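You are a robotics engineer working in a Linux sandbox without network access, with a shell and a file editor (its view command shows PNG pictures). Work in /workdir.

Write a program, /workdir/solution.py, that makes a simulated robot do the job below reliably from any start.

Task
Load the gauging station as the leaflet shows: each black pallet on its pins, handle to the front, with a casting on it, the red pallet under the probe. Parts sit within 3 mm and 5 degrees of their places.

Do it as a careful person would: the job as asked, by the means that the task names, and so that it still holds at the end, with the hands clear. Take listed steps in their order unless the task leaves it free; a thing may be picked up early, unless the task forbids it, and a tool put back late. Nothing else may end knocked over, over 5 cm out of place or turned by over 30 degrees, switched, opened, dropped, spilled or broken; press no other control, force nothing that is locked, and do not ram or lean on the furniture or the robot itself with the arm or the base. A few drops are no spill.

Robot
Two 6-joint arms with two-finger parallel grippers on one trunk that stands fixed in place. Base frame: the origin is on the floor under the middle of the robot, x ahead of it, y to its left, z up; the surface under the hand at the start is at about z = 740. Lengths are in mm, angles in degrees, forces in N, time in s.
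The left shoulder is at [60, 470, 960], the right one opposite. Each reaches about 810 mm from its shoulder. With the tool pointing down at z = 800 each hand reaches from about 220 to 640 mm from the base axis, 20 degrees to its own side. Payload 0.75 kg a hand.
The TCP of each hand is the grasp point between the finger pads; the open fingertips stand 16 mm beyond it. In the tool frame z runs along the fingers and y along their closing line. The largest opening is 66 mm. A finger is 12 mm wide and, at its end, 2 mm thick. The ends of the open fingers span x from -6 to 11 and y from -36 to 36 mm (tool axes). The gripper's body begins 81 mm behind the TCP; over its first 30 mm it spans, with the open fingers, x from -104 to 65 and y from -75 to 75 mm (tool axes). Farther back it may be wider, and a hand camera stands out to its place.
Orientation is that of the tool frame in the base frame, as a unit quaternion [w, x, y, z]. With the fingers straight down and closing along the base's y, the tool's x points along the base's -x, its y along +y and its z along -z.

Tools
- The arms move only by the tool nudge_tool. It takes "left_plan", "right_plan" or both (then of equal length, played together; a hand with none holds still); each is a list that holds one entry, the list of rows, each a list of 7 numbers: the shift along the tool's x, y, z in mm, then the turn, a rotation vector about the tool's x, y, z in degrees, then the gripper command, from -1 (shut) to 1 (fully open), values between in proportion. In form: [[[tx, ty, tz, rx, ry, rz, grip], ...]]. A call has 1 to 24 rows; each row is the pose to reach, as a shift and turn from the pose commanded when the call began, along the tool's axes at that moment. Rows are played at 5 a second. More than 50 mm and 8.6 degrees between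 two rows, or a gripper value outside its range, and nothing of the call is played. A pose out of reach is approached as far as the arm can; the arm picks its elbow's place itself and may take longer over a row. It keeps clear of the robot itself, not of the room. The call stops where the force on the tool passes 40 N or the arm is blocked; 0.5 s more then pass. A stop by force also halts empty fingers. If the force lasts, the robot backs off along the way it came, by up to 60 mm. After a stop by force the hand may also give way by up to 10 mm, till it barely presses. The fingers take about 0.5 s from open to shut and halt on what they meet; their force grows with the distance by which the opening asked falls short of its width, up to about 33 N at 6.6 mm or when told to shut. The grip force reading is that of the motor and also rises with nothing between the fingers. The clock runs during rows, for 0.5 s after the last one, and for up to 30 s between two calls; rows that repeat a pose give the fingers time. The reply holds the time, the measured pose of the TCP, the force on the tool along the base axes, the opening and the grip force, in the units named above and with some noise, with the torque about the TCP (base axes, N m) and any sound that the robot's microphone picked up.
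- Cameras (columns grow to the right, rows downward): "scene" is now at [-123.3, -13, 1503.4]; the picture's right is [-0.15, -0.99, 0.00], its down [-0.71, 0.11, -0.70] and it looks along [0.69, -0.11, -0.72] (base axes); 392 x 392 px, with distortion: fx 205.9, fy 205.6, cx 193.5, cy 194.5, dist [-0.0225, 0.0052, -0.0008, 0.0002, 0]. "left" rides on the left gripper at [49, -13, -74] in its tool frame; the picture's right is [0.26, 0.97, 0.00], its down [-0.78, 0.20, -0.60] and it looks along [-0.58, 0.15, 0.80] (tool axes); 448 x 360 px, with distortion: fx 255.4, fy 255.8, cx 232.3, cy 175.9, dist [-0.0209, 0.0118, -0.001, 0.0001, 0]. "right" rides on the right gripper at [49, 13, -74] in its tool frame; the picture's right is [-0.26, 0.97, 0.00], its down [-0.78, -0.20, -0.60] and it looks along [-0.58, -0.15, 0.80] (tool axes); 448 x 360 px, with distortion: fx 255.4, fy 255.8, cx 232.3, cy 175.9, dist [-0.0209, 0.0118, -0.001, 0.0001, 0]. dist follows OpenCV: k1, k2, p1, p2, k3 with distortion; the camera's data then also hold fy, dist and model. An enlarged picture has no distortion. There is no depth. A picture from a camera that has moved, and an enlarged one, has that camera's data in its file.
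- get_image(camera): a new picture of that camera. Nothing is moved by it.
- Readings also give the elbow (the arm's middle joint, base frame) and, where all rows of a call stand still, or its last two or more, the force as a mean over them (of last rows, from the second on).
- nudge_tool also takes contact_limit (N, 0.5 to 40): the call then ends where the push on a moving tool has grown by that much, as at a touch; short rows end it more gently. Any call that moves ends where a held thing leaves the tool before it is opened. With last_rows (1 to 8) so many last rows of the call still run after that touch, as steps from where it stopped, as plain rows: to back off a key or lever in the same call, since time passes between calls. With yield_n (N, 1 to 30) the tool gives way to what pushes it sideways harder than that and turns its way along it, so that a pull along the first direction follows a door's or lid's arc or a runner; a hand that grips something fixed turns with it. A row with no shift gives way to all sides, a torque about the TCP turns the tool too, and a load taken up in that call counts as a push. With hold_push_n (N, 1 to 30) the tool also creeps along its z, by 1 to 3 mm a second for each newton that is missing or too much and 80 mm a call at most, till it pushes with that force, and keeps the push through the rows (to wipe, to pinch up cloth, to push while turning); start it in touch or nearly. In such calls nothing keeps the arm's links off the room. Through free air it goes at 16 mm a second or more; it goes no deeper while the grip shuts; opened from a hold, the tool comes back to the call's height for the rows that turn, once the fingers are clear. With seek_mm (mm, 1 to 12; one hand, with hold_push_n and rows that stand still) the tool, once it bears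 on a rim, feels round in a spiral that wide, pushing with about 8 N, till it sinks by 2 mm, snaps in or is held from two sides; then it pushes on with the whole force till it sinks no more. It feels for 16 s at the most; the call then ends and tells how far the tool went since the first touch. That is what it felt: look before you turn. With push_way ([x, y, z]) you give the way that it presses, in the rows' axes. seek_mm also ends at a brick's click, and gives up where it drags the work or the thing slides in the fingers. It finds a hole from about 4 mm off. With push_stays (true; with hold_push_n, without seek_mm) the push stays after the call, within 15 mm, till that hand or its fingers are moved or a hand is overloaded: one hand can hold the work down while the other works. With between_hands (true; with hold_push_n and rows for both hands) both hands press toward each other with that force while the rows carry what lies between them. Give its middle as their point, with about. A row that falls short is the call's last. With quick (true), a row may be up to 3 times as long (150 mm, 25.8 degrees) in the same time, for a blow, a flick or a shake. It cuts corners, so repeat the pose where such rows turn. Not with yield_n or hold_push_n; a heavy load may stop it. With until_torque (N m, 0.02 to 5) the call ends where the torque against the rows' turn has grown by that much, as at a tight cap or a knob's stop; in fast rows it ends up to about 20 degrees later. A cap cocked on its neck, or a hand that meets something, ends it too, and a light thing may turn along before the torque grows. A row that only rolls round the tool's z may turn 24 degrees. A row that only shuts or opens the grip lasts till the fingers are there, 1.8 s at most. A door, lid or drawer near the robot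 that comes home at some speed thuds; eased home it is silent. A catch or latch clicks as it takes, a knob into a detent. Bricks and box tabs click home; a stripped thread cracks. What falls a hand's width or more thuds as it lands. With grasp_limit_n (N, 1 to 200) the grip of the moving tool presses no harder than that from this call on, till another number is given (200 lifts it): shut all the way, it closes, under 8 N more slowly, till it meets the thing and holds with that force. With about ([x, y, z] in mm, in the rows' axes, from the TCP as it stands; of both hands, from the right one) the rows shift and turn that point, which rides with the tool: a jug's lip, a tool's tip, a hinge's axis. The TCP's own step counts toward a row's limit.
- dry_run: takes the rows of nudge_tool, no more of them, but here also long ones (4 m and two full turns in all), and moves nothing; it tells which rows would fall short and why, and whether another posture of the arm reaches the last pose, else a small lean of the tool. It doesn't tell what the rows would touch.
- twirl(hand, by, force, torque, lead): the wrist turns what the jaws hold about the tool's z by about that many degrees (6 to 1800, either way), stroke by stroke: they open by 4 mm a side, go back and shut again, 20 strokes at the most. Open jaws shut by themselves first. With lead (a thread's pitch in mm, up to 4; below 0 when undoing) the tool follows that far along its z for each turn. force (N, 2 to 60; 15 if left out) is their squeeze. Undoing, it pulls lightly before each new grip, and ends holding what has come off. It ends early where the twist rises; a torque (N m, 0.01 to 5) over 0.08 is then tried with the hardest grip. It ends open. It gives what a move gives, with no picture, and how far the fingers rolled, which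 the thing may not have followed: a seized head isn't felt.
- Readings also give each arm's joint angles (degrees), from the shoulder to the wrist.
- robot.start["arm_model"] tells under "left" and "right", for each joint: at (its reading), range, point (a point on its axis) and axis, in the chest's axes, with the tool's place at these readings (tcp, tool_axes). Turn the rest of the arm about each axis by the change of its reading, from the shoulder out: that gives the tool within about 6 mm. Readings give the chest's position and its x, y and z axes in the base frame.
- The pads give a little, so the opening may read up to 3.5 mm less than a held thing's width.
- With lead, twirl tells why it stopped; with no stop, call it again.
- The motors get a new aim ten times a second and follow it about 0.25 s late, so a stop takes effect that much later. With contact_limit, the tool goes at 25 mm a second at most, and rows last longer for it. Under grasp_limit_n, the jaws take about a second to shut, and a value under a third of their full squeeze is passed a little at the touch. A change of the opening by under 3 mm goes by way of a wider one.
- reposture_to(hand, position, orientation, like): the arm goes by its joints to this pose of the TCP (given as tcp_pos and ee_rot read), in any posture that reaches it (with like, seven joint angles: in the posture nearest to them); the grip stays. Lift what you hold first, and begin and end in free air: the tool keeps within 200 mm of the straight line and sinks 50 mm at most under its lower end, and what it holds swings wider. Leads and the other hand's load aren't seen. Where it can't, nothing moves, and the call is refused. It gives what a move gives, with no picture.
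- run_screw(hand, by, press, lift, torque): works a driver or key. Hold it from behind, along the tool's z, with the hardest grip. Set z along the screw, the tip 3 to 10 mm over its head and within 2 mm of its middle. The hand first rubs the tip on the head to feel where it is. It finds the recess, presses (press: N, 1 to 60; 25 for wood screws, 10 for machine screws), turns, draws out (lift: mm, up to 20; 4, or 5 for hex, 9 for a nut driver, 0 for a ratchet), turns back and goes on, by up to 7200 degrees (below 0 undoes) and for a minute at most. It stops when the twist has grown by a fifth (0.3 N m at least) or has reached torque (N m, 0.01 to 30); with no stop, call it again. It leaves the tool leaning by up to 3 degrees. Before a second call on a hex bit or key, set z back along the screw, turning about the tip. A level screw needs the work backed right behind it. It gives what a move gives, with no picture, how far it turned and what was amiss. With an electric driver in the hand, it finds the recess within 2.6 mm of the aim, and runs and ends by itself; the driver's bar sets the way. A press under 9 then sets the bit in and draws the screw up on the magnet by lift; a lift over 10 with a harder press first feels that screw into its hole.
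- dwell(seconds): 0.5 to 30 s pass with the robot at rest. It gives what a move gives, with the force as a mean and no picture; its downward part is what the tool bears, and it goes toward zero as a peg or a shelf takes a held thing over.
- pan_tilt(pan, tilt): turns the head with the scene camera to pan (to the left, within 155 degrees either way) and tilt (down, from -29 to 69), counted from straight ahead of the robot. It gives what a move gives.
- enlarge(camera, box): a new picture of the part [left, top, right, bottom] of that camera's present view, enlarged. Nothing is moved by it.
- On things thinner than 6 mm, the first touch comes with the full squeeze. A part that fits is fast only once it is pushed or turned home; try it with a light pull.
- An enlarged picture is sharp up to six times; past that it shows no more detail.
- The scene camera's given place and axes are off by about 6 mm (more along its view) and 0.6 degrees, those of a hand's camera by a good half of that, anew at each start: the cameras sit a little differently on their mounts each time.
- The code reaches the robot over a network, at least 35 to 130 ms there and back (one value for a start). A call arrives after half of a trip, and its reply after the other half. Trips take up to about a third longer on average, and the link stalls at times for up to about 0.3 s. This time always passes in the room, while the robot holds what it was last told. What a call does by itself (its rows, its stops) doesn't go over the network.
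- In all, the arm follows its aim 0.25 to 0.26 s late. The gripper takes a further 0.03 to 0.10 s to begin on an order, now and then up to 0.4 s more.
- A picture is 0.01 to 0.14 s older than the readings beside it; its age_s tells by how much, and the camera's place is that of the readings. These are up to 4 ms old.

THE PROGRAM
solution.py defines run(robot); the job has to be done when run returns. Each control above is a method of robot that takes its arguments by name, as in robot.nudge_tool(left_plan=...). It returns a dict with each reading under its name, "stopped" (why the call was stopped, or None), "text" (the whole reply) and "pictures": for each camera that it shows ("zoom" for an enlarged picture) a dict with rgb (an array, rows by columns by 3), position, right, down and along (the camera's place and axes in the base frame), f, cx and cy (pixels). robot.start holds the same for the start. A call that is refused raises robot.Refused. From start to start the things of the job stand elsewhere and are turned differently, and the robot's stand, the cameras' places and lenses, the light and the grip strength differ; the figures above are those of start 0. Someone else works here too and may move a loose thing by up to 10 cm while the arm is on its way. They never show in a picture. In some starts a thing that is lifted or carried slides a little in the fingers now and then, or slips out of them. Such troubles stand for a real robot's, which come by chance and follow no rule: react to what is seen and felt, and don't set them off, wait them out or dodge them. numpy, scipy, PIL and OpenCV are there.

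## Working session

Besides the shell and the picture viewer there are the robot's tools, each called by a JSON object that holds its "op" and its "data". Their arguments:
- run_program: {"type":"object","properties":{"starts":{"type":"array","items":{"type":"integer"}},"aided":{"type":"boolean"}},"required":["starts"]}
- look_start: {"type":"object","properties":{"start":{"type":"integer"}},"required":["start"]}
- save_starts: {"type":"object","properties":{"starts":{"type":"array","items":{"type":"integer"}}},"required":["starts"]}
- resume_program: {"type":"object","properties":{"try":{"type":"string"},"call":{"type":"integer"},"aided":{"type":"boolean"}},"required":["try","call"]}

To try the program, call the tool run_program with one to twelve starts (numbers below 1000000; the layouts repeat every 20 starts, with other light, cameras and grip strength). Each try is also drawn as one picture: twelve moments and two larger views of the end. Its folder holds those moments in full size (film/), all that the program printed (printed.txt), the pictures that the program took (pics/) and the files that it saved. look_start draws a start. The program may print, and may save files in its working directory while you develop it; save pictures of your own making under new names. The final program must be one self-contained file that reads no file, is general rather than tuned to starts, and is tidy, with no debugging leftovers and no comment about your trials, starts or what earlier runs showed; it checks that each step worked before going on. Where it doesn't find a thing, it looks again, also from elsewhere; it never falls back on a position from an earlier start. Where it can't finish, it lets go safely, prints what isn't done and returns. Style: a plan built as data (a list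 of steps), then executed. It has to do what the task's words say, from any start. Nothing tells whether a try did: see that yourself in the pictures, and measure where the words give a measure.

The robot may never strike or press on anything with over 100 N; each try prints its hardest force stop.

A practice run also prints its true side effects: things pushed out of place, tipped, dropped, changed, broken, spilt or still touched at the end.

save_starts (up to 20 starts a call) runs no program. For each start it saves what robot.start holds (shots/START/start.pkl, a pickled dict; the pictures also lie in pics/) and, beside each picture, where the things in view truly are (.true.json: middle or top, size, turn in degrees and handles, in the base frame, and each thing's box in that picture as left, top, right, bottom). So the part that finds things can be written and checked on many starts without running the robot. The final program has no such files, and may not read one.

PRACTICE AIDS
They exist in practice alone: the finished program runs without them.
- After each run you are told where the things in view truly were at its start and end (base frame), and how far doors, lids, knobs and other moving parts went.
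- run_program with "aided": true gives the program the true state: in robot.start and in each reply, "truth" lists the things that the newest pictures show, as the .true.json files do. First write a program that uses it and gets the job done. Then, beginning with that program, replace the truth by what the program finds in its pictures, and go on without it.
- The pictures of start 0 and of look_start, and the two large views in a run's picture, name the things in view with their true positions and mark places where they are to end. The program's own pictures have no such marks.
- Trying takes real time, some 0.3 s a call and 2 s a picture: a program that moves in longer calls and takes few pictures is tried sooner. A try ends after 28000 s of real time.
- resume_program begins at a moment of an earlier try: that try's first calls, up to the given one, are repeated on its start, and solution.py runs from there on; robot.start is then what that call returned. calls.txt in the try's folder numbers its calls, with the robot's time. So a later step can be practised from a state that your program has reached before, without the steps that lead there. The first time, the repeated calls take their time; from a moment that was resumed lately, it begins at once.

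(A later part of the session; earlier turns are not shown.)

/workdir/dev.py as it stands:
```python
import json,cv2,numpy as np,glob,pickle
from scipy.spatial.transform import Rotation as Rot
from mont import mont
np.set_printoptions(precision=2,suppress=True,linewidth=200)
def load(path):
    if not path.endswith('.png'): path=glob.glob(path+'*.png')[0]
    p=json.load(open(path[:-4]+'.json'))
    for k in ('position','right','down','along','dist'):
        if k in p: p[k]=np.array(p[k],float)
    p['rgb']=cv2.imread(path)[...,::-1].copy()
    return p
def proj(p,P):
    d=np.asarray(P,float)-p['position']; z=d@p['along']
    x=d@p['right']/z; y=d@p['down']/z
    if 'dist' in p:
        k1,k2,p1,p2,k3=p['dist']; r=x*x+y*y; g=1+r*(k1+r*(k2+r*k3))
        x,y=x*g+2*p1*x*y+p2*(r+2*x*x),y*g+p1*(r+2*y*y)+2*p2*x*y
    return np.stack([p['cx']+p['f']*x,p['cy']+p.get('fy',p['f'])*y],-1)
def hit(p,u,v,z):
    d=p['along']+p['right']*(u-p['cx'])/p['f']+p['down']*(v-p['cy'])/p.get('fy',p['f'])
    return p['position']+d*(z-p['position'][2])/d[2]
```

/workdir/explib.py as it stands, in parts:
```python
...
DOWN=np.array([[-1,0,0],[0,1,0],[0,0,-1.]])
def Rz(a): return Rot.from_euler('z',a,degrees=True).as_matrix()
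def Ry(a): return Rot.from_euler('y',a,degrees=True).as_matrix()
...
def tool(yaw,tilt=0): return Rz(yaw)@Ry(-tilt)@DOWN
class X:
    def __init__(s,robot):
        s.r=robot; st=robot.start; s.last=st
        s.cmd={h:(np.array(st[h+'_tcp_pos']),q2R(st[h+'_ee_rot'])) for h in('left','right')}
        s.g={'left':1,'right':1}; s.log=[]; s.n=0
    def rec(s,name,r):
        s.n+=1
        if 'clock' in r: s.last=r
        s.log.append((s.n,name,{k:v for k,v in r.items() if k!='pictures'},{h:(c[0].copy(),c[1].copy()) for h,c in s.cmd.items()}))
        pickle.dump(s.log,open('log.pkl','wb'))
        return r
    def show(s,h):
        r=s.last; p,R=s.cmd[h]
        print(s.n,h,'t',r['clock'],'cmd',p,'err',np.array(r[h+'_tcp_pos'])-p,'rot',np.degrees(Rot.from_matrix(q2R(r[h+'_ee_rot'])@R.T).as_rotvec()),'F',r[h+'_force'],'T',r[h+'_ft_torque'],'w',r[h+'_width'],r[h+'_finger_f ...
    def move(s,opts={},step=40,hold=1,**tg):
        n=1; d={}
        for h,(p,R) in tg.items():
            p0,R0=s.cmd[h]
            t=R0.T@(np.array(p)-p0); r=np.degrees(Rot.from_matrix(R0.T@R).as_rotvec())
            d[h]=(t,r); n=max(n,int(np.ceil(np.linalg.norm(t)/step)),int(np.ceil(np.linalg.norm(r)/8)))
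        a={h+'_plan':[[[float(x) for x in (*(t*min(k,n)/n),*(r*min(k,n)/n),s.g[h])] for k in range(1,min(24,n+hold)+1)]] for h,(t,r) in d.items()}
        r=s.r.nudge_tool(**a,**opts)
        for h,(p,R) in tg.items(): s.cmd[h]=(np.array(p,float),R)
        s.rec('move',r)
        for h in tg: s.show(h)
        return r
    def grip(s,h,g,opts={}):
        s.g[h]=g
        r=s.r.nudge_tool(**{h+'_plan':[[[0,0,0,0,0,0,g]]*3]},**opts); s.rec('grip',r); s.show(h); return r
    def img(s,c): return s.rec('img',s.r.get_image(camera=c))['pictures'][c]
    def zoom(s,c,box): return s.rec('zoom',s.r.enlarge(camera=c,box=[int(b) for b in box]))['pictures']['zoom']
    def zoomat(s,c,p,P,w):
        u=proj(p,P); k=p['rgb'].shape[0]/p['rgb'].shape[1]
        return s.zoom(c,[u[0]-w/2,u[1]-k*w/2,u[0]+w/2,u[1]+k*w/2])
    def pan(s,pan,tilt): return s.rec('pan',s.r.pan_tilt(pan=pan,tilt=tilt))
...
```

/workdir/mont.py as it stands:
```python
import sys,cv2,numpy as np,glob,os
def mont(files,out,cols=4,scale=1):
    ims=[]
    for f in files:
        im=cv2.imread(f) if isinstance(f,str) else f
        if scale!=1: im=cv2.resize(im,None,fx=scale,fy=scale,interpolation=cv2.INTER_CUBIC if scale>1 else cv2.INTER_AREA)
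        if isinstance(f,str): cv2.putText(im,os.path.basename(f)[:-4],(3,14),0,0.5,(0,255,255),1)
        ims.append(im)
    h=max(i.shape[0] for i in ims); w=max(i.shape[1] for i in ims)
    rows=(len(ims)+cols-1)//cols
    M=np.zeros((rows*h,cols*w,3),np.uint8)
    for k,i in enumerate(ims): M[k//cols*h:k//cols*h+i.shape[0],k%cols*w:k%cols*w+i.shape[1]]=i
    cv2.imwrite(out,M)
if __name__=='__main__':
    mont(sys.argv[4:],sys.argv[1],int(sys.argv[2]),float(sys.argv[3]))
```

View /workdir/view/m.png

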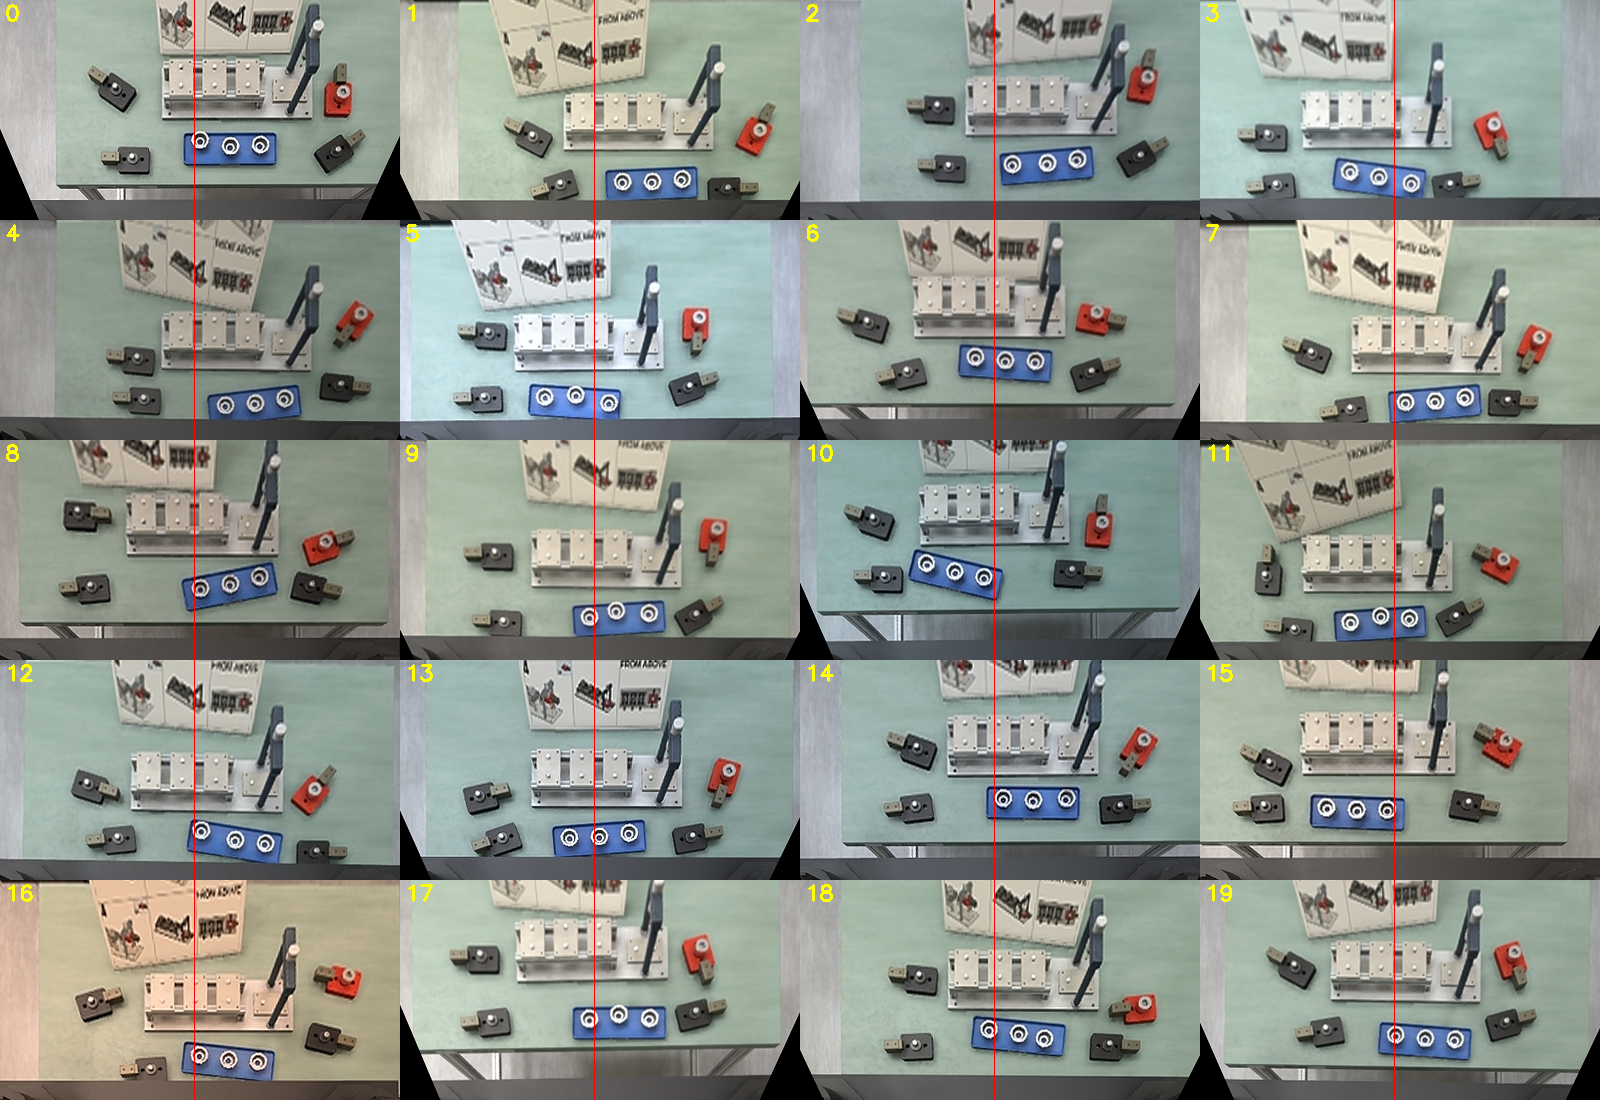

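```bash
cd /workdir
cat > t3.py <<'EOF'
def run(robot):
    x=X(robot)
    x.move(left=([300,480,1100],DOWN),right=([300,-480,1100],DOWN))
    def shot(h,pose,targets):
        x.move(**{h:pose}); x.r.dwell(seconds=0.5); x.rec('dwell',{})
        p=x.img(h)
        for P,w in targets: x.zoomat(h,p,P,w)
    shot('right',([440,-160,960],tool(0,10)),[([556,-130,800],224)])
    shot('right',([480,-100,900],tool(0,30)),[([556,-100,800],224)])
    shot('right',([480,-165,880],tool(0,45)),[([530,-165,800],75)])
    shot('right',([600,-190,900],tool(0,40)),[([755,-245,805],100)])
    x.move(right=([450,-190,1000],tool(0,20)))
    x.move(right=([400,-400,1000],tool(60,20)))
    shot('right',([440,-400,850],tool(45,30)),[([556,-310,800],224),([556,-310,830],75)])
    shot('right',([470,-468,810],tool(0,40)),[([536,-468,760],150)])
    x.move(right=([400,-400,900],tool(30,20)))
    shot('right',([383,-290,800],tool(90,40)),[([383,-214,754],120)])
    x.move(right=([300,-480,1100],DOWN))
    x.move(left=([300,400,900],tool(0,0)))
    shot('left',([470,264,810],tool(0,40)),[([563,244,760],150)])
    shot('left',([470,100,900],tool(-30,25)),[([556,0,800],200)])
    shot('left',([343,300,800],tool(-90,30)),[([343,190,760],200)])
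    x.move(left=([343,300,900],tool(-90,30)))
    shot('left',([420,230,800],tool(-140,20)),[([343,210,760],260)])
EOF
cat explib.py t3.py  > solution.py
```

```text
(no output)
```

{"op": "run_program", "data": {"starts": [0], "aided": true}}

```text
start 0: the program crashed; ended at 10 s after 9 calls; force stops 0; side effects: none; picture: runs/008_start0/film.png
truly, at the start (base frame, mm): small pallet middle [343.0, 215.0, 757.0], turned 179.0 degrees; small casting middle [399.0, -23.0, 754.0], turned -115.0 degrees; small pallet middle [577.0, 264.0, 757.0], turned 145.0 degrees; small casting middle [380.0, -119.0, 754.0], turned -56.0 degrees; small pallet middle [376.0, -473.0, 757.0], turned 34.0 degrees; small casting middle [383.0, -214.0, 754.0], turned -39.0 degrees; small master pallet middle [560.0, -468.0, 759.0], turned 88.0 degrees; casting tray middle [380.0, -119.0, 747.0], turned -90.0 degrees
truly, at the end (base frame, mm): small pallet middle [343.0, 215.0, 757.0], turned 179.0 degrees; small casting middle [399.0, -23.0, 754.0], turned -115.0 degrees; small pallet middle [577.0, 264.0, 757.0], turned 145.0 degrees; small casting middle [380.0, -119.0, 754.0], turned -56.0 degrees; small pallet middle [376.0, -473.0, 757.0], turned 34.0 degrees; small casting middle [383.0, -214.0, 754.0], turned -39.0 degrees; small master pallet middle [560.0, -468.0, 759.0], turned 88.0 degrees; casting tray middle [380.0, -119.0, 747.0], turned -90.0 degrees; leaflet middle [788.0, -105.0, 873.0], turned -90.0 degrees
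1 left t 3.0 cmd [ 300.  480. 1100.] err [ 3.1  0.4 -1.6] rot [-1.03  0.34  0.11] F [1.8, 0.2, 0.4] T [0.02, -0.1, 0.03] w 65.9 0.2 None
1 right t 3.0 cmd [ 300. -480. 1100.] err [ 3.8  0.9 -3.8] rot [ 0.57  0.23 -0.11] F [3.5, 0.2, 2.2] T [-0.04, -0.15, -0.01] w 66.0 0.0 None
2 right t 5.7 cmd [ 440. -160.  960.] err [-1.4 -3.4  0. ] rot [0.   0.36 0.  ] F [-3.6, -3.8, 0.7] T [-0.04, 0.11, -0.01] w 66.0 0.1 None
6 right t 8.3 cmd [ 480. -100.  900.] err [ 0.2 -2.   3.4] rot [ 0.06  0.09 -0.22] F [-0.8, -1.2, 1.5] T [-0.1, 0.08, -0.05] w 66.0 0.1 None
Traceback (most recent call last):
  File "solution.py", line 56, in run
    shot('right',([480,-100,900],tool(0,30)),[([556,-100,800],224)])
    ~~~~^^^^^^^^^^^^^^^^^^^^^^^^^^^^^^^^^^^^^^^^^^^^^^^^^^^^^^^^^^^^
  File "solution.py", line 54, in shot
    for P,w in targets: x.zoomat(h,p,P,w)
                        ~~~~~~~~^^^^^^^^^
  File "solution.py", line 43, in zoomat
    return s.zoom(c,[u[0]-w/2,u[1]-k*w/2,u[0]+w/2,u[1]+k*w/2])
           ~~~~~~^^^^^^^^^^^^^^^^^^^^^^^^^^^^^^^^^^^^^^^^^^^^^
  File "solution.py", line 40, in zoom
    def zoom(s,c,box): return s.rec('zoom',s.r.enlarge(camera=c,box=[int(b) for b in box]))['pictures']['zoom']
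                                           ~~~~~~~~~~~^^^^^^^^^^^^^^^^^^^^^^^^^^^^^^^^^^^^
Refused: -4 is not a number from 0 to 360
```

```bash
cd /workdir/runs/008_start0/pics; ls *.png | tr '\n' ' '; python3 ../../../mont.py ../../../view/m.png 4 1 *zoom.png
```

```text
000_left.png 000_right.png 000_scene.png 005_right.png 006_zoom.png 009_right.png 
```

View /workdir/view/m.png

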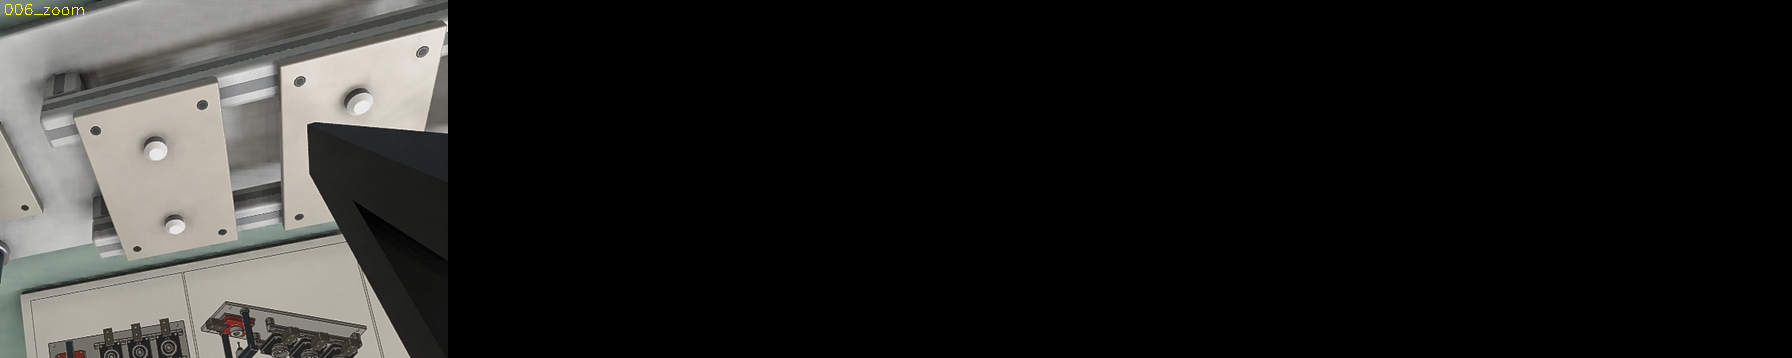

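```bash
cd /workdir; python3 - <<'EOF'
s=open('explib.py').read()
s=s.replace("        return s.zoom(c,[u[0]-w/2","        H,W=p['rgb'].shape[:2]; u=np.clip(u,[w/2,k*w/2],[W-w/2,H-k*w/2])\n        return s.zoom(c,[u[0]-w/2")
s=s.replace("        for h in tg: s.show(h)","        for h in tg:\n            if s.verbose or 'reach' in r['text'] or r['stopped']: s.show(h); print([l for l in r['text'].split('\\n') if 'reach' in l])")
s=s.replace("s.log=[];","s.verbose=False; s.log=[];")
open('explib.py','w').write(s)
s=open('t3.py').read()
s=s.replace("[480,-100,900],tool(0,30)","[450,-100,880],tool(0,25)").replace("[480,-165,880],tool(0,45)","[470,-165,845],tool(0,45)").replace("[600,-190,900]","[600,-210,880]")
open('t3.py','w').write(s)
EOF
cat explib.py t3.py  > solution.py
```

```text
(no output)
```

{"op": "run_program", "data": {"starts": [0]}}

```text
start 0: the program ran to its end; ended at 50 s after 52 calls; force stops 1, the hardest at 40 N; side effects: none; picture: runs/009_start0/film.png
truly, at the start (base frame, mm): small pallet middle [343.0, 215.0, 757.0], turned 179.0 degrees; small casting middle [399.0, -23.0, 754.0], turned -115.0 degrees; small pallet middle [577.0, 264.0, 757.0], turned 145.0 degrees; small casting middle [380.0, -119.0, 754.0], turned -56.0 degrees; small pallet middle [376.0, -473.0, 757.0], turned 34.0 degrees; small casting middle [383.0, -214.0, 754.0], turned -39.0 degrees; small master pallet middle [560.0, -468.0, 759.0], turned 88.0 degrees; casting tray middle [380.0, -119.0, 747.0], turned -90.0 degrees
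truly, at the end (base frame, mm): small pallet middle [343.0, 215.0, 757.0], turned 179.0 degrees; small casting middle [399.0, -23.0, 754.0], turned -115.0 degrees; small pallet middle [577.0, 264.0, 757.0], turned 145.0 degrees; small casting middle [380.0, -119.0, 754.0], turned -56.0 degrees; small pallet middle [376.0, -473.0, 757.0], turned 34.0 degrees; small casting middle [383.0, -214.0, 754.0], turned -39.0 degrees; small master pallet middle [560.0, -468.0, 759.0], turned 88.0 degrees; casting tray middle [380.0, -119.0, 747.0], turned -90.0 degrees
29 right t 26.4 cmd [ 400. -400.  900.] err [ 53.9 -51.4 -78.7] rot [  4.79 -14.16 -23.36] F [3.3, 0.0, -2.7] T [0.07, -0.08, 0.05] w 66.0 0.0 None
["right hand out of reach, approached as far as the arm can: row 2 (row 2: the arm can't take that pose from this posture; short by 23.0 mm and 6.0 degrees)"]
30 right t 28.5 cmd [ 383. -290.  800.] err [113.5 -79.5 -31.6] rot [  2.63 -11.22 -39.16] F [3.9, 0.8, 0.4] T [-0.02, -0.17, 0.13] w 66.0 0.1 stopped in row 8 (right hand): the force on the tool passed its limit at 40 N (the readings are from after the stop); the commanded pose is now the measured one
[]
```

```bash
cd /workdir/runs/009_start0/pics; ls *.png | tr '\n' ' '; python3 ../../../mont.py ../../../view/m.png 4 1 *zoom.png
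```

```text
000_left.png 000_right.png 000_scene.png 005_right.png 006_zoom.png 009_right.png 010_zoom.png 014_right.png 015_zoom.png 018_right.png 019_zoom.png 025_right.png 027_zoom.png 028_zoom.png 031_right.png 032_zoom.png 037_right.png 038_zoom.png 044_left.png 045_zoom.png 049_left.png 050_zoom.png 053_left.png 054_zoom.png 059_left.png 060_zoom.png 
```

View /workdir/view/m.png

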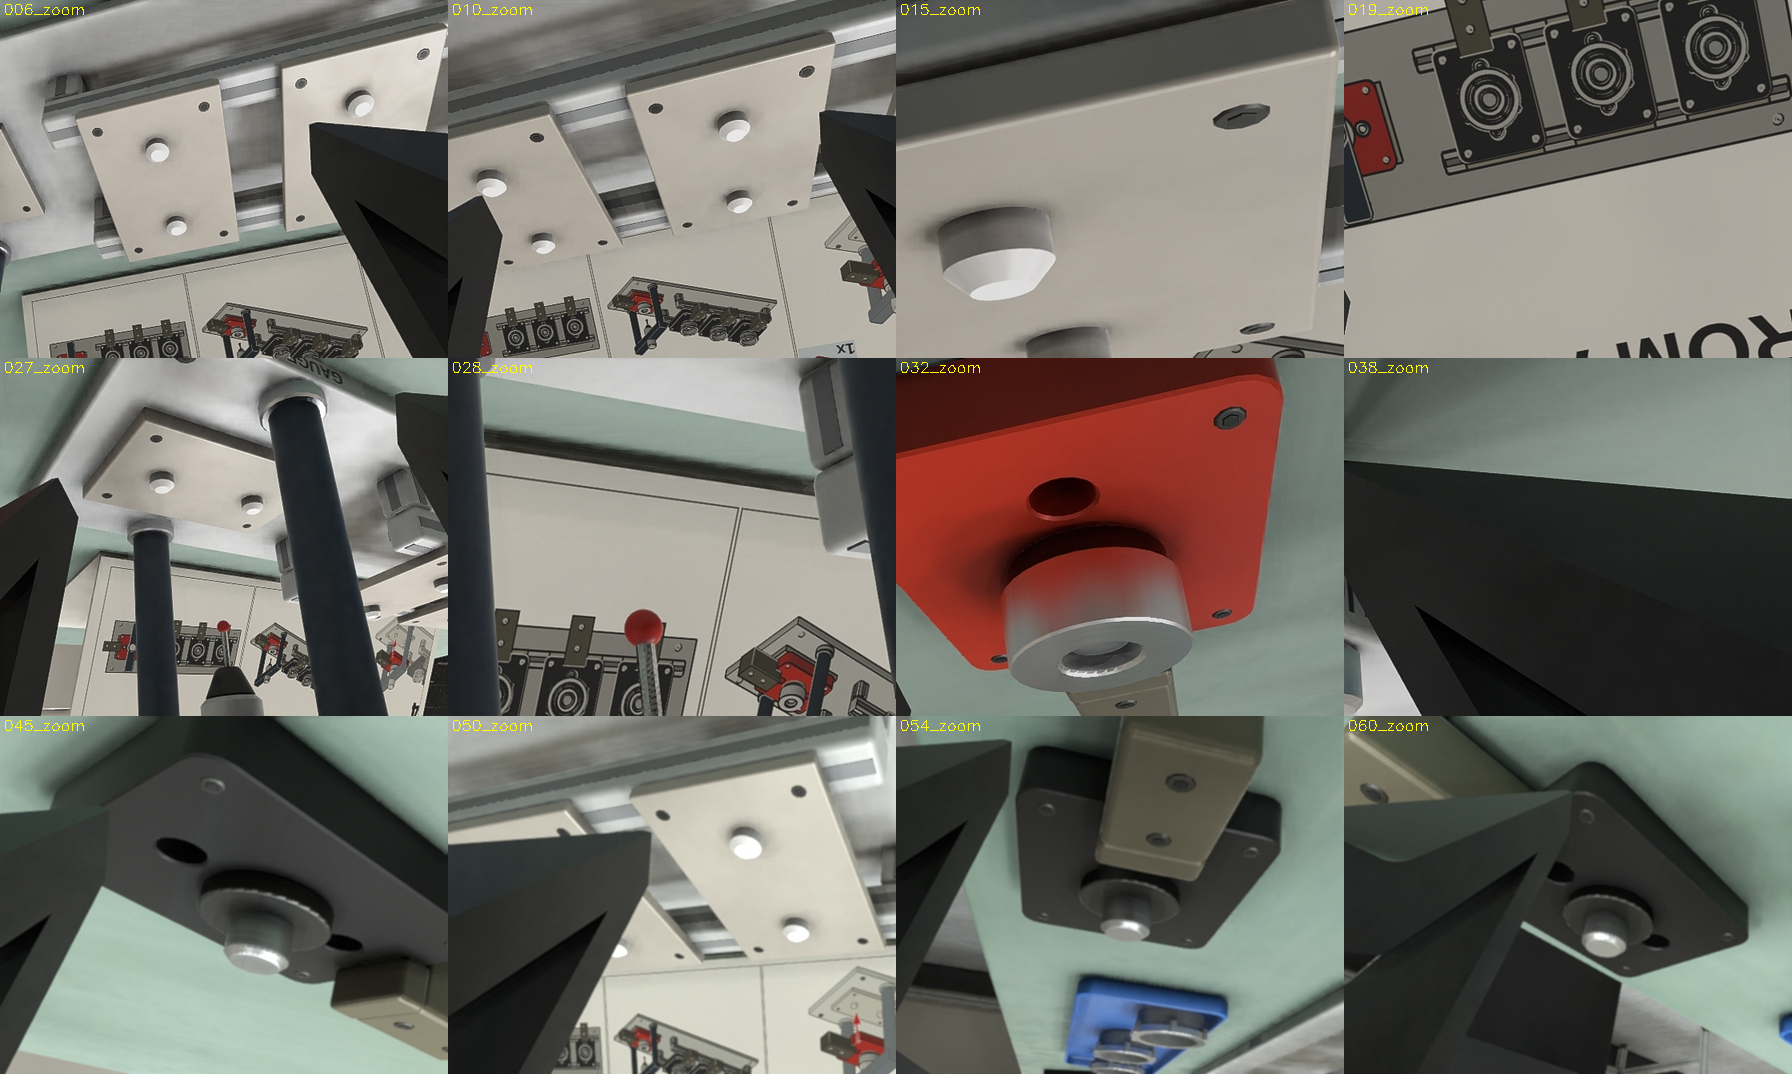

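```bash
cd /workdir; cat > geo1.py <<'EOF'
# point bundle adjustment of the station
from dev import *
from scipy.optimize import least_squares
D='runs/009_start0/pics/'; E='runs/004_start0/pics/'
names=dict(zn=60,sx=45,sy=27,s=100,px=30,hp=8,yg=-245,zg=16,gx=27,gy=45,nx=54,ny=36,bx=80,by0=165,by1=-320,zb=10,kx=68,ky0=140,ky1=-305,gpx=36,gpy=54,zp=80,pox=64)
def P(d,k):
    t=k[0]
    if t=='s': return [k[2]*d['sx'],k[1]*d['s']+k[3]*d['sy'],d['zn']]
    if t=='n': return [k[2]*d['nx'],k[1]*d['s']+k[3]*d['ny'],d['zn']]
    if t=='p': return [k[2]*d['px'],k[1]*d['s'],d['zn']+d['hp']]
    if t=='g': return [k[1]*d['gx'],d['yg']+k[2]*d['gy'],d['zg']]
    if t=='G': return [k[1]*d['gpx'],d['yg']+k[2]*d['gpy'],d['zg']]
    if t=='q': return [0,d['yg']+k[1]*d['px'],d['zg']+d['hp']]
    if t=='b': return [k[1]*d['bx'],d['by0'] if k[2]>0 else d['by1'],d['zb']]
    if t=='f': return [k[1]*d['bx'],d['by0'] if k[2]>0 else d['by1'],0]
    if t=='k': return [k[1]*d['kx'],d['ky0'] if k[2]>0 else d['ky1'],d['zb']+2]
    if t=='r': return [0,d['yg'],d['zp']]
obs=[]
def O(path,off,pts,grp=None):
    obs.append((load(path),{k:np.array(v,float)-off for k,v in pts.items()},grp or path))
O(D+'006',(0,0),{('s',-1,-1,-1):(97.5,132.5),('s',-1,-1,1):(204,106.5),('s',-1,1,-1):(138.5,250),('s',-1,1,1):(224,233),('p',-1,-1):(158,154),('p',-1,1):(177,229),('s',0,-1,-1):(301,83),('s',0,-1,1):(423.5,54),('s',0,1,-1):(300.5,218),('p',0,-1):(362,107),('g',1,1):(26,209),('n',-1,-1,-1):(77,119),('n',-1,1,1):(239,241),('n',-1,1,-1):(130,261),('n',0,1,-1):(286,229)})
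O(D+'010',(448,0),{('s',-1,-1,1):(536,138),('s',-1,1,1):(602.5,242.5),('s',-1,1,-1):(508.5,262),('s',0,-1,-1):(655.5,108.5),('s',0,-1,1):(806.5,71.5),('s',0,1,-1):(687,225),('s',0,1,1):(792.5,203),('p',0,-1):(736,136),('p',0,1):(740,208),('p',-1,-1):(492,191),('p',-1,1):(543,249),('n',0,1,1):(808,206)})
O(D+'050',(448,716),{('s',1,-1,-1):(663,815),('s',1,-1,1):(799,791),('s',1,1,-1):(758,949.5),('s',1,1,1):(863,941),('s',0,1,1):(679.5,956),('p',1,-1):(748,851),('p',1,1):(797,935)})
O(D+'027',(0,358),{('g',-1,-1):(156,439),('g',1,-1):(107,495.5),('g',1,1):(247,526),('q',-1):(162,489),('q',1):(253,511),('r',):(224,627),('G',1,-1):(83,497),('G',-1,-1):(147,421)})
O(E+'041',(448,392),{('g',1,-1):(641,593),('g',-1,-1):(725,570),('g',1,1):(678.5,711),('g',-1,1):(751,690.5),('q',-1):(690,611),('q',1):(709,686),('k',1,-1):(574,591),('k',-1,-1):(792,532),('b',1,-1):(550,563),('b',-1,-1):(807,492),('r',):(699.5,701)})
O(E+'046',(0,784),{('g',1,-1):(143,1016),('g',-1,-1):(261,988),('g',1,1):(198,1120),('g',-1,1):(286.5,1102.5),('q',-1):(211,1038),('q',1):(236,1104),('k',1,-1):(45,1012),('k',-1,-1):(358,935),('b',-1,-1):(384,880)})
O(E+'004',(0,0),{('s',1,-1,1):(195,205),('s',1,-1,-1):(287,205),('s',1,1,-1):(287,99),('s',1,1,1):(201,99),('f',-1,1):(134,319.5),('b',-1,1):(134,308.5),('b',1,1):(152,118),('k',-1,1):(175,291),('n',1,-1,1):(181,218),('n',1,-1,-1):(302,218),('n',1,1,-1):(302,90),('n',1,1,1):(189,90)},'S')
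O(E+'005',(448,0),{('s',0,-1,1):(649,205),('s',0,-1,-1):(741,205),('s',0,1,1):(644,99),('s',0,1,-1):(730,99)},'S')
O(E+'006',(896,0),{('s',-1,-1,1):(1103,205),('s',-1,-1,-1):(1194.5,205),('s',-1,1,1):(1087,98),('s',-1,1,-1):(1172.5,98)},'S')
O(E+'008',(0,392),{('g',1,1):(144.5,658),('g',-1,1):(161,722),('g',-1,-1):(307,721.5),('r',):(250,606),('k',-1,-1):(339,781),('G',-1,1):(146,734),('G',-1,-1):(325,734),('G',1,1):(127,652)},'S')
def refine(p,u,r):
    g=p['rgb'].astype(float).mean(2)
    for _ in range(3):
        ys,xs=np.mgrid[:g.shape[0],:g.shape[1]]
        m=(xs-u[0])**2+(ys-u[1])**2<r*r
        hi=np.percentile(g[m],70); lo=g[m].min(); w=np.clip((hi-g-0.25*(hi-lo))/(0.4*(hi-lo)),0,1)*m
        u=np.array([(w*xs).sum(),(w*ys).sum()])/w.sum()
    return u
for p,o,_ in obs:
    for k in o:
        if k[0] in 'sg': o[k]=refine(p,o[k],11)
grps=sorted({g for _,_,g in obs}); keys=list(names)
C0=np.array([556,-65,740.])
def res(x,show=False):
    d=dict(zip(keys,x)); out=[(d['s']-100)*100]
    for p,o,g in obs:
        c=x[len(keys)+6*grps.index(g):][:6]; R=Rot.from_rotvec(np.radians(c[3:])).as_matrix()
        q=dict(p); q['position']=p['position']+c[:3]
        for a in('right','down','along'): q[a]=R@p[a]
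        e=[(proj(q,C0+P(d,k))-u)*(3 if k[0] in 'sg' else 1) for k,u in o.items()]
        out+=list(np.ravel(e))+list(c/30)
        if show: print(g[-8:],c,np.abs(e).max(1))
    return out
r=least_squares(res,list(names.values())+[0]*6*len(grps),loss='soft_l1')
res(r.x,True); print({k:round(float(v),2) for k,v in zip(keys,r.x)})
EOF
python3 geo1.py
```

```text
pics/006 [-5.72  2.43 -2.21 -1.48 -2.15  0.03] [0.41 0.3  0.16 1.   0.83 0.8  0.21 0.19 0.13 1.29 0.27 1.41 0.76 1.01 2.19]
pics/010 [-7.    5.15 -0.78 -0.49 -2.12  0.95] [0.07 0.58 4.26 0.12 0.47 0.53 0.12 1.45 0.47 1.   0.61 2.17]
pics/050 [-9.27 -1.63  5.56 -0.51 -1.25 -1.2 ] [0.18 0.17 0.09 0.19 0.02 3.72 2.37]
pics/027 [-4.71  0.88 -3.09 -2.4  -0.07  1.38] [0.52 0.17 0.25 0.33 0.81 0.63 2.48 0.71]
pics/041 [-3.54  4.51  0.55 -3.31 -1.67 -0.62] [ 1.35  0.4  27.76  1.48  0.93  0.49  0.56  0.3   1.79  2.41  0.07]
pics/046 [-4.19  3.31 -3.43 -3.22 -0.1   0.28] [0.07 0.16 0.37 0.33 0.59 0.26 0.31 0.39 0.47]
S [-3.89 -1.22 -2.14  0.14 -0.22 -0.14] [0.25 0.33 0.1  0.26 1.26 1.23 0.85 0.28 1.23 1.48 1.68 0.49]
S [-3.89 -1.22 -2.14  0.14 -0.22 -0.14] [0.62 0.51 0.52 0.54]
S [-3.89 -1.22 -2.14  0.14 -0.22 -0.14] [0.46 0.39 0.2  0.33]
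S [-3.89 -1.22 -2.14  0.14 -0.22 -0.14] [0.66 0.41 0.07 0.1  1.2  2.14 1.97 3.59]
{'zn': 62.32, 'sx': 44.88, 'sy': 27.0, 's': 100.0, 'px': 27.69, 'hp': 6.43, 'yg': -244.95, 'zg': 20.14, 'gx': 26.87, 'gy': 45.03, 'nx': 53.93, 'ny': 35.3, 'bx': 80.38, 'by0': 164.11, 'by1': -319.46, 'zb': 11.59, 'kx': 69.9, 'ky0': 140.05, 'ky1': -299.57, 'gpx': 35.82, 'gpy': 54.19, 'zp': 93.28, 'pox': 75.79}
```

```bash
cd /workdir
cat > vis.py <<'EOF'
import cv2
import numpy as np
from scipy.spatial.transform import Rotation


def turn(vector):
    """Rotation matrix of a rotation vector in degrees."""
    return cv2.Rodrigues(np.radians(np.asarray(vector, float)))[0]


def rotvec(matrix):
    return np.degrees(Rotation.from_matrix(matrix).as_rotvec())


def frame(position=(0, 0, 0), axes=None):
    pose = np.eye(4)
    pose[:3, 3] = position
    if axes is not None:
        pose[:3, :3] = axes
    return pose


def apply(pose, points):
    return np.asarray(points, float) @ pose[:3, :3].T + pose[:3, 3]


inv = np.linalg.inv


class View:
    def __init__(self, picture):
        self.rgb = np.ascontiguousarray(picture["rgb"], np.float32)
        self.height, self.width = self.rgb.shape[:2]
        self.f = np.array([picture["f"], picture.get("fy", picture["f"])], float)
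        self.centre = np.array([picture["cx"], picture["cy"]], float)
        self.dist = np.array(picture.get("dist", np.zeros(5)), float)
        axes = np.column_stack([picture[k] for k in ("right", "down", "along")])
        self.pose = frame(picture["position"], Rotation.from_matrix(axes).as_matrix())
        self.gray = self.rgb.mean(axis=2)

    def pixels(self, points):
        xy = points[..., :2] / np.maximum(points[..., 2:], 1.0)
        if self.dist.any():
            k1, k2, p1, p2, k3 = self.dist
            x, y = xy[..., 0], xy[..., 1]
            r = np.minimum(x * x + y * y, 4.0)
            gain = 1 + r * (k1 + r * (k2 + r * k3))
            xy = np.stack([x * gain + 2 * p1 * x * y + p2 * (r + 2 * x * x),
                           y * gain + p1 * (r + 2 * y * y) + 2 * p2 * x * y], -1)
        return xy * self.f + self.centre
EOF
cat > geo2.py <<'EOF'
from dev import *
from vis import *
from scipy.optimize import least_squares
D='runs/009_start0/pics/'; E='runs/004_start0/pics/'; S='runs/003_start0/pics/'
names=dict(h=15,sx=42,sy=32,px=28,ht=30,k0=-60,k1=-85,top=34,rt=38,hx=-98,hy=14,hi=-40,st=-50)
def P(d,k):
    t=k[0]
    if t=='s': return [k[1]*d['sx'],k[2]*d['sy'],d['h']]
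    if t=='h': return [k[1]*d['px'],0,d['h']]
    if t=='k': return [d['k%d'%k[1]],0,d['ht']]
    if t=='t': return [0,0,d['top']]
    if t=='r': return [0,0,d['rt']]
    if t=='e': return [d['hx'],k[1]*d['hy'],d['ht']]
    if t=='i': return [d['hi'],k[1]*d['hy'],d['ht']]
obs=[]
def O(path,off,pts): obs.append((View(load(path)),{k:np.array(v,float)-off for k,v in pts.items()}))
O(E+'011',(896,392),{('s',-1,-1):(1053.5,503.5),('s',-1,1):(1196,544),('s',1,-1):(1022.5,673),('s',1,1):(1141,699),('h',-1):(1118,554),('h',1):(1088.5,663),('k',0):(1140.5,483),('k',1):(1161.5,406),('t',):(1101,628.5),('i',-1):(1091,526),('i',1):(1162,544)})
O(E+'018',(896,784),{('s',1,1):(939.5,937),('s',-1,1):(1170,996),('s',-1,-1):(1235,798),('h',1):(987,846),('h',-1):(1161,896),('k',0):(1262,935),('k',1):(1335,956),('t',):(1069.5,883)})
O(D+'054',(896,716),{('s',-1,-1):(1045,808),('s',-1,1):(1252,852),('s',1,-1):(1043,916),('s',1,1):(1189,940),('k',0):(1158,839),('k',1):(1180,783),('t',):(1125,933),('e',-1):(1118,725),('e',1):(1261,755),('i',-1):(1096,862),('i',1):(1202,880)})
O(S+'013',(392,784),{('s',-1,1):(576,941),('s',-1,-1):(551,1041),('s',1,1):(724,942),('s',1,-1):(707.5,1043),('h',-1):(588,989.5),('h',1):(692,991),('k',0):(522,974),('k',1):(476,973.5),('t',):(634,971),('e',1):(458,953),('e',-1):(447,993),('i',1):(569,954),('i',-1):(560,994)})
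O(E+'051',(1344,784),{('s',-1,1):(1528,911),('s',-1,-1):(1566,1081),('s',1,1):(1778.5,853),('h',-1):(1584,994),('k',0):(1490,1020),('k',1):(1423,1032),('r',):(1667,986.5),('e',1):(1381,1000),('e',-1):(1404,1074)})
O(S+'012',(0,784),{('s',-1,-1):(134,964),('s',-1,1):(218,965),('s',1,-1):(172,1062),('s',1,1):(273,1063),('h',1):(217,1048),('k',0):(182,929),('k',1):(171,902),('r',):(214,988)})
keys=list(names); x0=list(names.values())
for v,o in obs:
    K=np.array([[v.f[0],0,v.centre[0]],[0,v.f[1],v.centre[1]],[0,0,1]])
    for flip in (1,-1):
        pts=np.array([P(names,k) for k in o],float)*[1,flip,1]
        ok,r,t=cv2.solvePnP(pts,np.array(list(o.values())),K,None,flags=cv2.SOLVEPNP_SQPNP)
        T=v.pose@frame(t.ravel(),cv2.Rodrigues(r)[0])
        if T[2,2]>0.9: break
    print(flip,T[:3,3],T[:3,2])
    if flip<0:
        for k in list(o):
            pass
        o2={ (k[:-1]+(-k[-1],) if k[0] in 'sei' else k):u for k,u in o.items()}; o.clear(); o.update(o2)
    x0+=list(t.ravel())+list(np.degrees(r.ravel()))
def res(x,show=False):
    d=dict(zip(keys,x)); out=[(d['px']-28)*100,(d['top']-34)*100]
    for i,(v,o) in enumerate(obs):
        c=x[len(keys)+6*i:][:6]; T=frame(c[:3],turn(c[3:]))
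        e=[(v.pixels(apply(T,P(d,k)))-u)*(0.3 if k[0] in 'ei' else 1) for k,u in o.items()]
        out+=list(np.ravel(e))
        if show: print(np.abs(e).max(1))
    return out
r=least_squares(res,x0,loss='soft_l1')
res(r.x,True); print({k:round(float(v),2) for k,v in zip(keys,r.x)})
d=dict(zip(keys,r.x))
pickle.dump([frame(r.x[len(keys)+6*i:][:3],turn(r.x[len(keys)+6*i+3:][:3])) for i in range(len(obs))],open('geo2.pkl','wb'))
EOF
python3 geo2.py
```

```text
1 [342.62 194.84 730.18] [0.03 0.02 1.  ]
1 [342.58 197.21 733.45] [ 0.02 -0.03  1.  ]
1 [345.73 185.35 738.56] [0.03 0.02 1.  ]
1 [346.35 195.24 729.  ] [ 0.05 -0.01  1.  ]
1 [ 528.62 -460.03  738.97] [ 0.03 -0.08  1.  ]
1 [ 572.63 -490.39  699.42] [-0.04 -0.08  1.  ]
[0.66 0.43 0.88 0.54 0.36 1.19 0.53 0.18 0.98 0.32 0.65]
[0.9  0.22 0.58 0.67 0.6  0.07 0.16 0.58]
[0.34 1.21 0.64 0.75 0.33 0.76 0.1  1.34 1.49 0.62 2.68]
[0.27 0.41 0.5  0.56 0.19 0.23 0.56 0.12 0.78 0.6  0.97 1.1  1.87]
[0.62 0.46 0.57 0.55 1.31 0.55 0.74 1.22 0.54]
[ 1.18 12.34  0.19  0.49  1.6   1.02  1.13  0.44]
{'h': 16.6, 'sx': 41.06, 'sy': 30.99, 'px': 28.0, 'ht': 30.67, 'k0': -60.13, 'k1': -84.94, 'top': 34.0, 'rt': 39.58, 'hx': -97.71, 'hy': 14.03, 'hi': -40.36, 'st': 287.23}
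```

```bash
cd /workdir
cat >> explib.py <<'EOF'
L1=np.hypot(59.55,300); PHI=np.degrees(np.arctan2(59.55,300))
def ik(h,p,R):
    sg=1 if h=='left' else -1
    w=np.array(p)-199.7*R[:,2]-[60,470*sg,960]
    a=np.degrees(np.arctan2(w[1],w[0])); r=np.hypot(w[0],w[1]); d2=w@w
    b=np.arccos(np.clip((d2-L1**2-300**2)/(2*L1*300),-1,1))
    up=np.degrees(np.arctan2(r,w[2])-np.arctan2(300*np.sin(b),L1+300*np.cos(b)))
    q1=up-PHI; q3=np.degrees(b)+PHI
    M=(Rz(a)@Ry(q1+q3)).T@R
    q4,q5,q6=np.degrees([np.arctan2(M[1,2],M[0,2]),np.arccos(M[2,2]),np.arctan2(M[2,1],-M[2,0])])
    return np.array([-sg*a,q1,0,q3,-sg*q4,q5,-sg*q6])
EOF
cat > t4.py <<'EOF'
def run(robot):
    x=X(robot); x.verbose=False
    x.move(left=([300,480,1100],DOWN),right=([300,-480,1100],DOWN))
    x.move(left=([400,400,900],DOWN))
    for g in (1,0.5,-0.15,-1):
        x.grip('left',g); x.img('left')
    x.move(right=([500,-620,860],tool(0,0)))
    for g in (1,0.5,-0.15,-1):
        x.grip('right',g); x.img('right')
    x.grip('left',1)
    x.move(left=([343,300,850],tool(-90,25)))
    x.img('left')
    x.move(left=([343,260,760],tool(-90,25)),step=15)
    x.img('left'); x.show('left')
    x.grip('left',-1)
    x.img('left')
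    r=x.move(left=([343,260,860],tool(-90,25)),step=15); x.show('left'); print(r['truth'])
    x.img('left')
    x.move(left=([400,150,900],tool(0,25)))
    r=x.move(left=([480,35,870],tool(0,25))); x.show('left')
    r=robot.get_image(camera='left'); print(r['truth'])
    r=x.move(left=([487,35,840],tool(0,25))); x.show('left')
    x.img('left')
    x.pan(0,50)
    p=x.img('scene'); x.zoomat('scene',p,[540,35,820],70)
    x.move(right=([450,-400,1050],tool(0,0)))
    x.move(right=([500,-160,1010],tool(80,10)))
    p=x.img('right'); x.zoomat('right',p,[540,35,820],180)
EOF
cat explib.py t4.py  > solution.py
```

```text
(no output)
```

{"op": "run_program", "data": {"starts": [0], "aided": true}}

```text
start 0: the program ran to its end; ended at 42 s after 40 calls; force stops 0; side effects: pl pallet is still touched; picture: runs/010_start0/film.png
truly, at the start (base frame, mm): small pallet middle [343.0, 215.0, 757.0], turned 179.0 degrees; small casting middle [399.0, -23.0, 754.0], turned -115.0 degrees; small pallet middle [577.0, 264.0, 757.0], turned 145.0 degrees; small casting middle [380.0, -119.0, 754.0], turned -56.0 degrees; small pallet middle [376.0, -473.0, 757.0], turned 34.0 degrees; small casting middle [383.0, -214.0, 754.0], turned -39.0 degrees; small master pallet middle [560.0, -468.0, 759.0], turned 88.0 degrees; casting tray middle [380.0, -119.0, 747.0], turned -90.0 degrees
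truly, at the end (base frame, mm): small pallet middle [511.0, 24.0, 830.0], turned -86.0 degrees; small casting middle [399.0, -23.0, 754.0], turned -115.0 degrees; small pallet middle [577.0, 264.0, 757.0], turned 145.0 degrees; small casting middle [380.0, -119.0, 754.0], turned -56.0 degrees; small pallet middle [376.0, -473.0, 757.0], turned 34.0 degrees; small casting middle [383.0, -214.0, 754.0], turned -39.0 degrees; small master pallet middle [560.0, -468.0, 759.0], turned 88.0 degrees; casting tray middle [380.0, -119.0, 747.0], turned -90.0 degrees; leaflet middle [788.0, -105.0, 873.0], turned -90.0 degrees
'yaw': -115.0, 'tilt': 0, 'foot_top_z': [744.0, 764.0]}, {'name': 'small pallet', 'centre': [577.0, 264.0, 757.0], 'size': [80.0, 148.0, 34.0], 'yaw': 145.0, 'tilt': 0, 'foot_top_z': [740.0, 774.0]}, {'name': 'small casting', 'centre': [380.0, -119.0, 754.0], 'size': [56.0, 56.0, 20.0], 'yaw': -56.0, 'tilt': 0, 'foot_top_z': [744.0, 764.0]}, {'name': 'small pallet', 'centre': [376.0, -473.0, 757.0], 'size': [80.0, 148.0, 34.0], 'yaw': 34.0, 'tilt': 0, 'foot_top_z': [740.0, 774.0]}, {'name': 'small casting', 'centre': [383.0, -214.0, 754.0], 'size': [56.0, 56.0, 20.0], 'yaw': -39.0, 'tilt': 0, 'foot_top_z': [744.0, 764.0]}, {'name': 'small master pallet', 'centre': [560.0, -468.0, 759.0], 'size': [80.0, 148.0, 38.0], 'yaw': 88.0, 'tilt': 0, 'foot_top_z': [740.0, 778.0]}, {'name': 'casting tray', 'centre': [380.0, -119.0, 747.0], 'size': [300.0, 100.0, 14.0], 'yaw': -90.0, 'tilt': 0, 'foot_top_z': [740.0, 754.0]}]
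30 left t 34.4 cmd [480.  35. 870.] err [-0.4  1.4  0.5] rot [0.06 0.29 0.25] F [-7.5, 8.7, 0.7] T [0.21, -0.19, 0.15] w 29.6 33.2 None
[{'name': 'small pallet', 'centre': [520.0, 30.0, 849.0], 'size': [80.0, 148.0, 34.0], 'yaw': -90.0, 'tilt': 25, 'foot_top_z': [802.0, 895.0]}, {'name': 'small casting', 'centre': [399.0, -23.0, 754.0], 'size': [56.0, 56.0, 20.0], 'yaw': -115.0, 'tilt': 0, 'foot_top_z': [744.0, 764.0]}, {'name': 'small pallet', 'centre': [577.0, 264.0, 757.0], 'size': [80.0, 148.0, 34.0], 'yaw': 145.0, 'tilt': 0, 'foot_top_z': [740.0, 774.0]}, {'name': 'small casting', 'centre': [380.0, -119.0, 754.0], 'size': [56.0, 56.0, 20.0], 'yaw': -56.0, 'tilt': 0, 'foot_top_z': [744.0, 764.0]}, {'name': 'small pallet', 'centre': [376.0, -473.0, 757.0], 'size': [80.0, 148.0, 34.0], 'yaw': 34.0, 'tilt': 0, 'foot_top_z': [740.0, 774.0]}, {'name': 'small casting', 'centre': [383.0, -214.0, 754.0], 'size': [56.0, 56.0, 20.0], 'yaw': -39.0, 'tilt': 0, 'foot_top_z': [744.0, 764.0]}, {'name': 'small master pallet', 'centre': [560.0, -468.0, 759.0], 'size': [80.0, 148.0, 38.0], 'yaw': 88.0, 'tilt': 0, 'foot_top_z': [740.0, 778.0]}, {'name': 'casting tray', 'centre': [380.0, -119.0, 747.0], 'size': [300.0, 100.0, 14.0], 'yaw': -90.0, 'tilt': 0, 'foot_top_z': [740.0, 754.0]}, {'name': 'leaflet', 'centre': [788.0, -105.0, 873.0], 'size': [420.0, 193.0, 265.0], 'yaw': -90.0, 'tilt': 0, 'foot_top_z': [740.0, 1005.0]}]
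31 left t 35.4 cmd [487.  35. 840.] err [-15.4  -7.2  -0.7] rot [0.01 1.68 0.47] F [-17.2, 8.4, 4.6] T [0.37, 0.15, 0.52] w 30.1 32.6 None
```

```bash
cd /workdir/runs/010_start0/pics; ls *.png | tr '\n' ' '; python3 ../../../mont.py ../../../view/m.png 4 1 $(ls *.png | grep -v -e '^000' -e scene)
```

```text
000_left.png 000_right.png 000_scene.png 005_left.png 007_left.png 009_left.png 011_left.png 015_right.png 017_right.png 019_right.png 022_right.png 025_left.png 028_left.png 030_left.png 032_left.png 036_left.png 038_left.png 040_scene.png 041_zoom.png 045_right.png 046_zoom.png 
```

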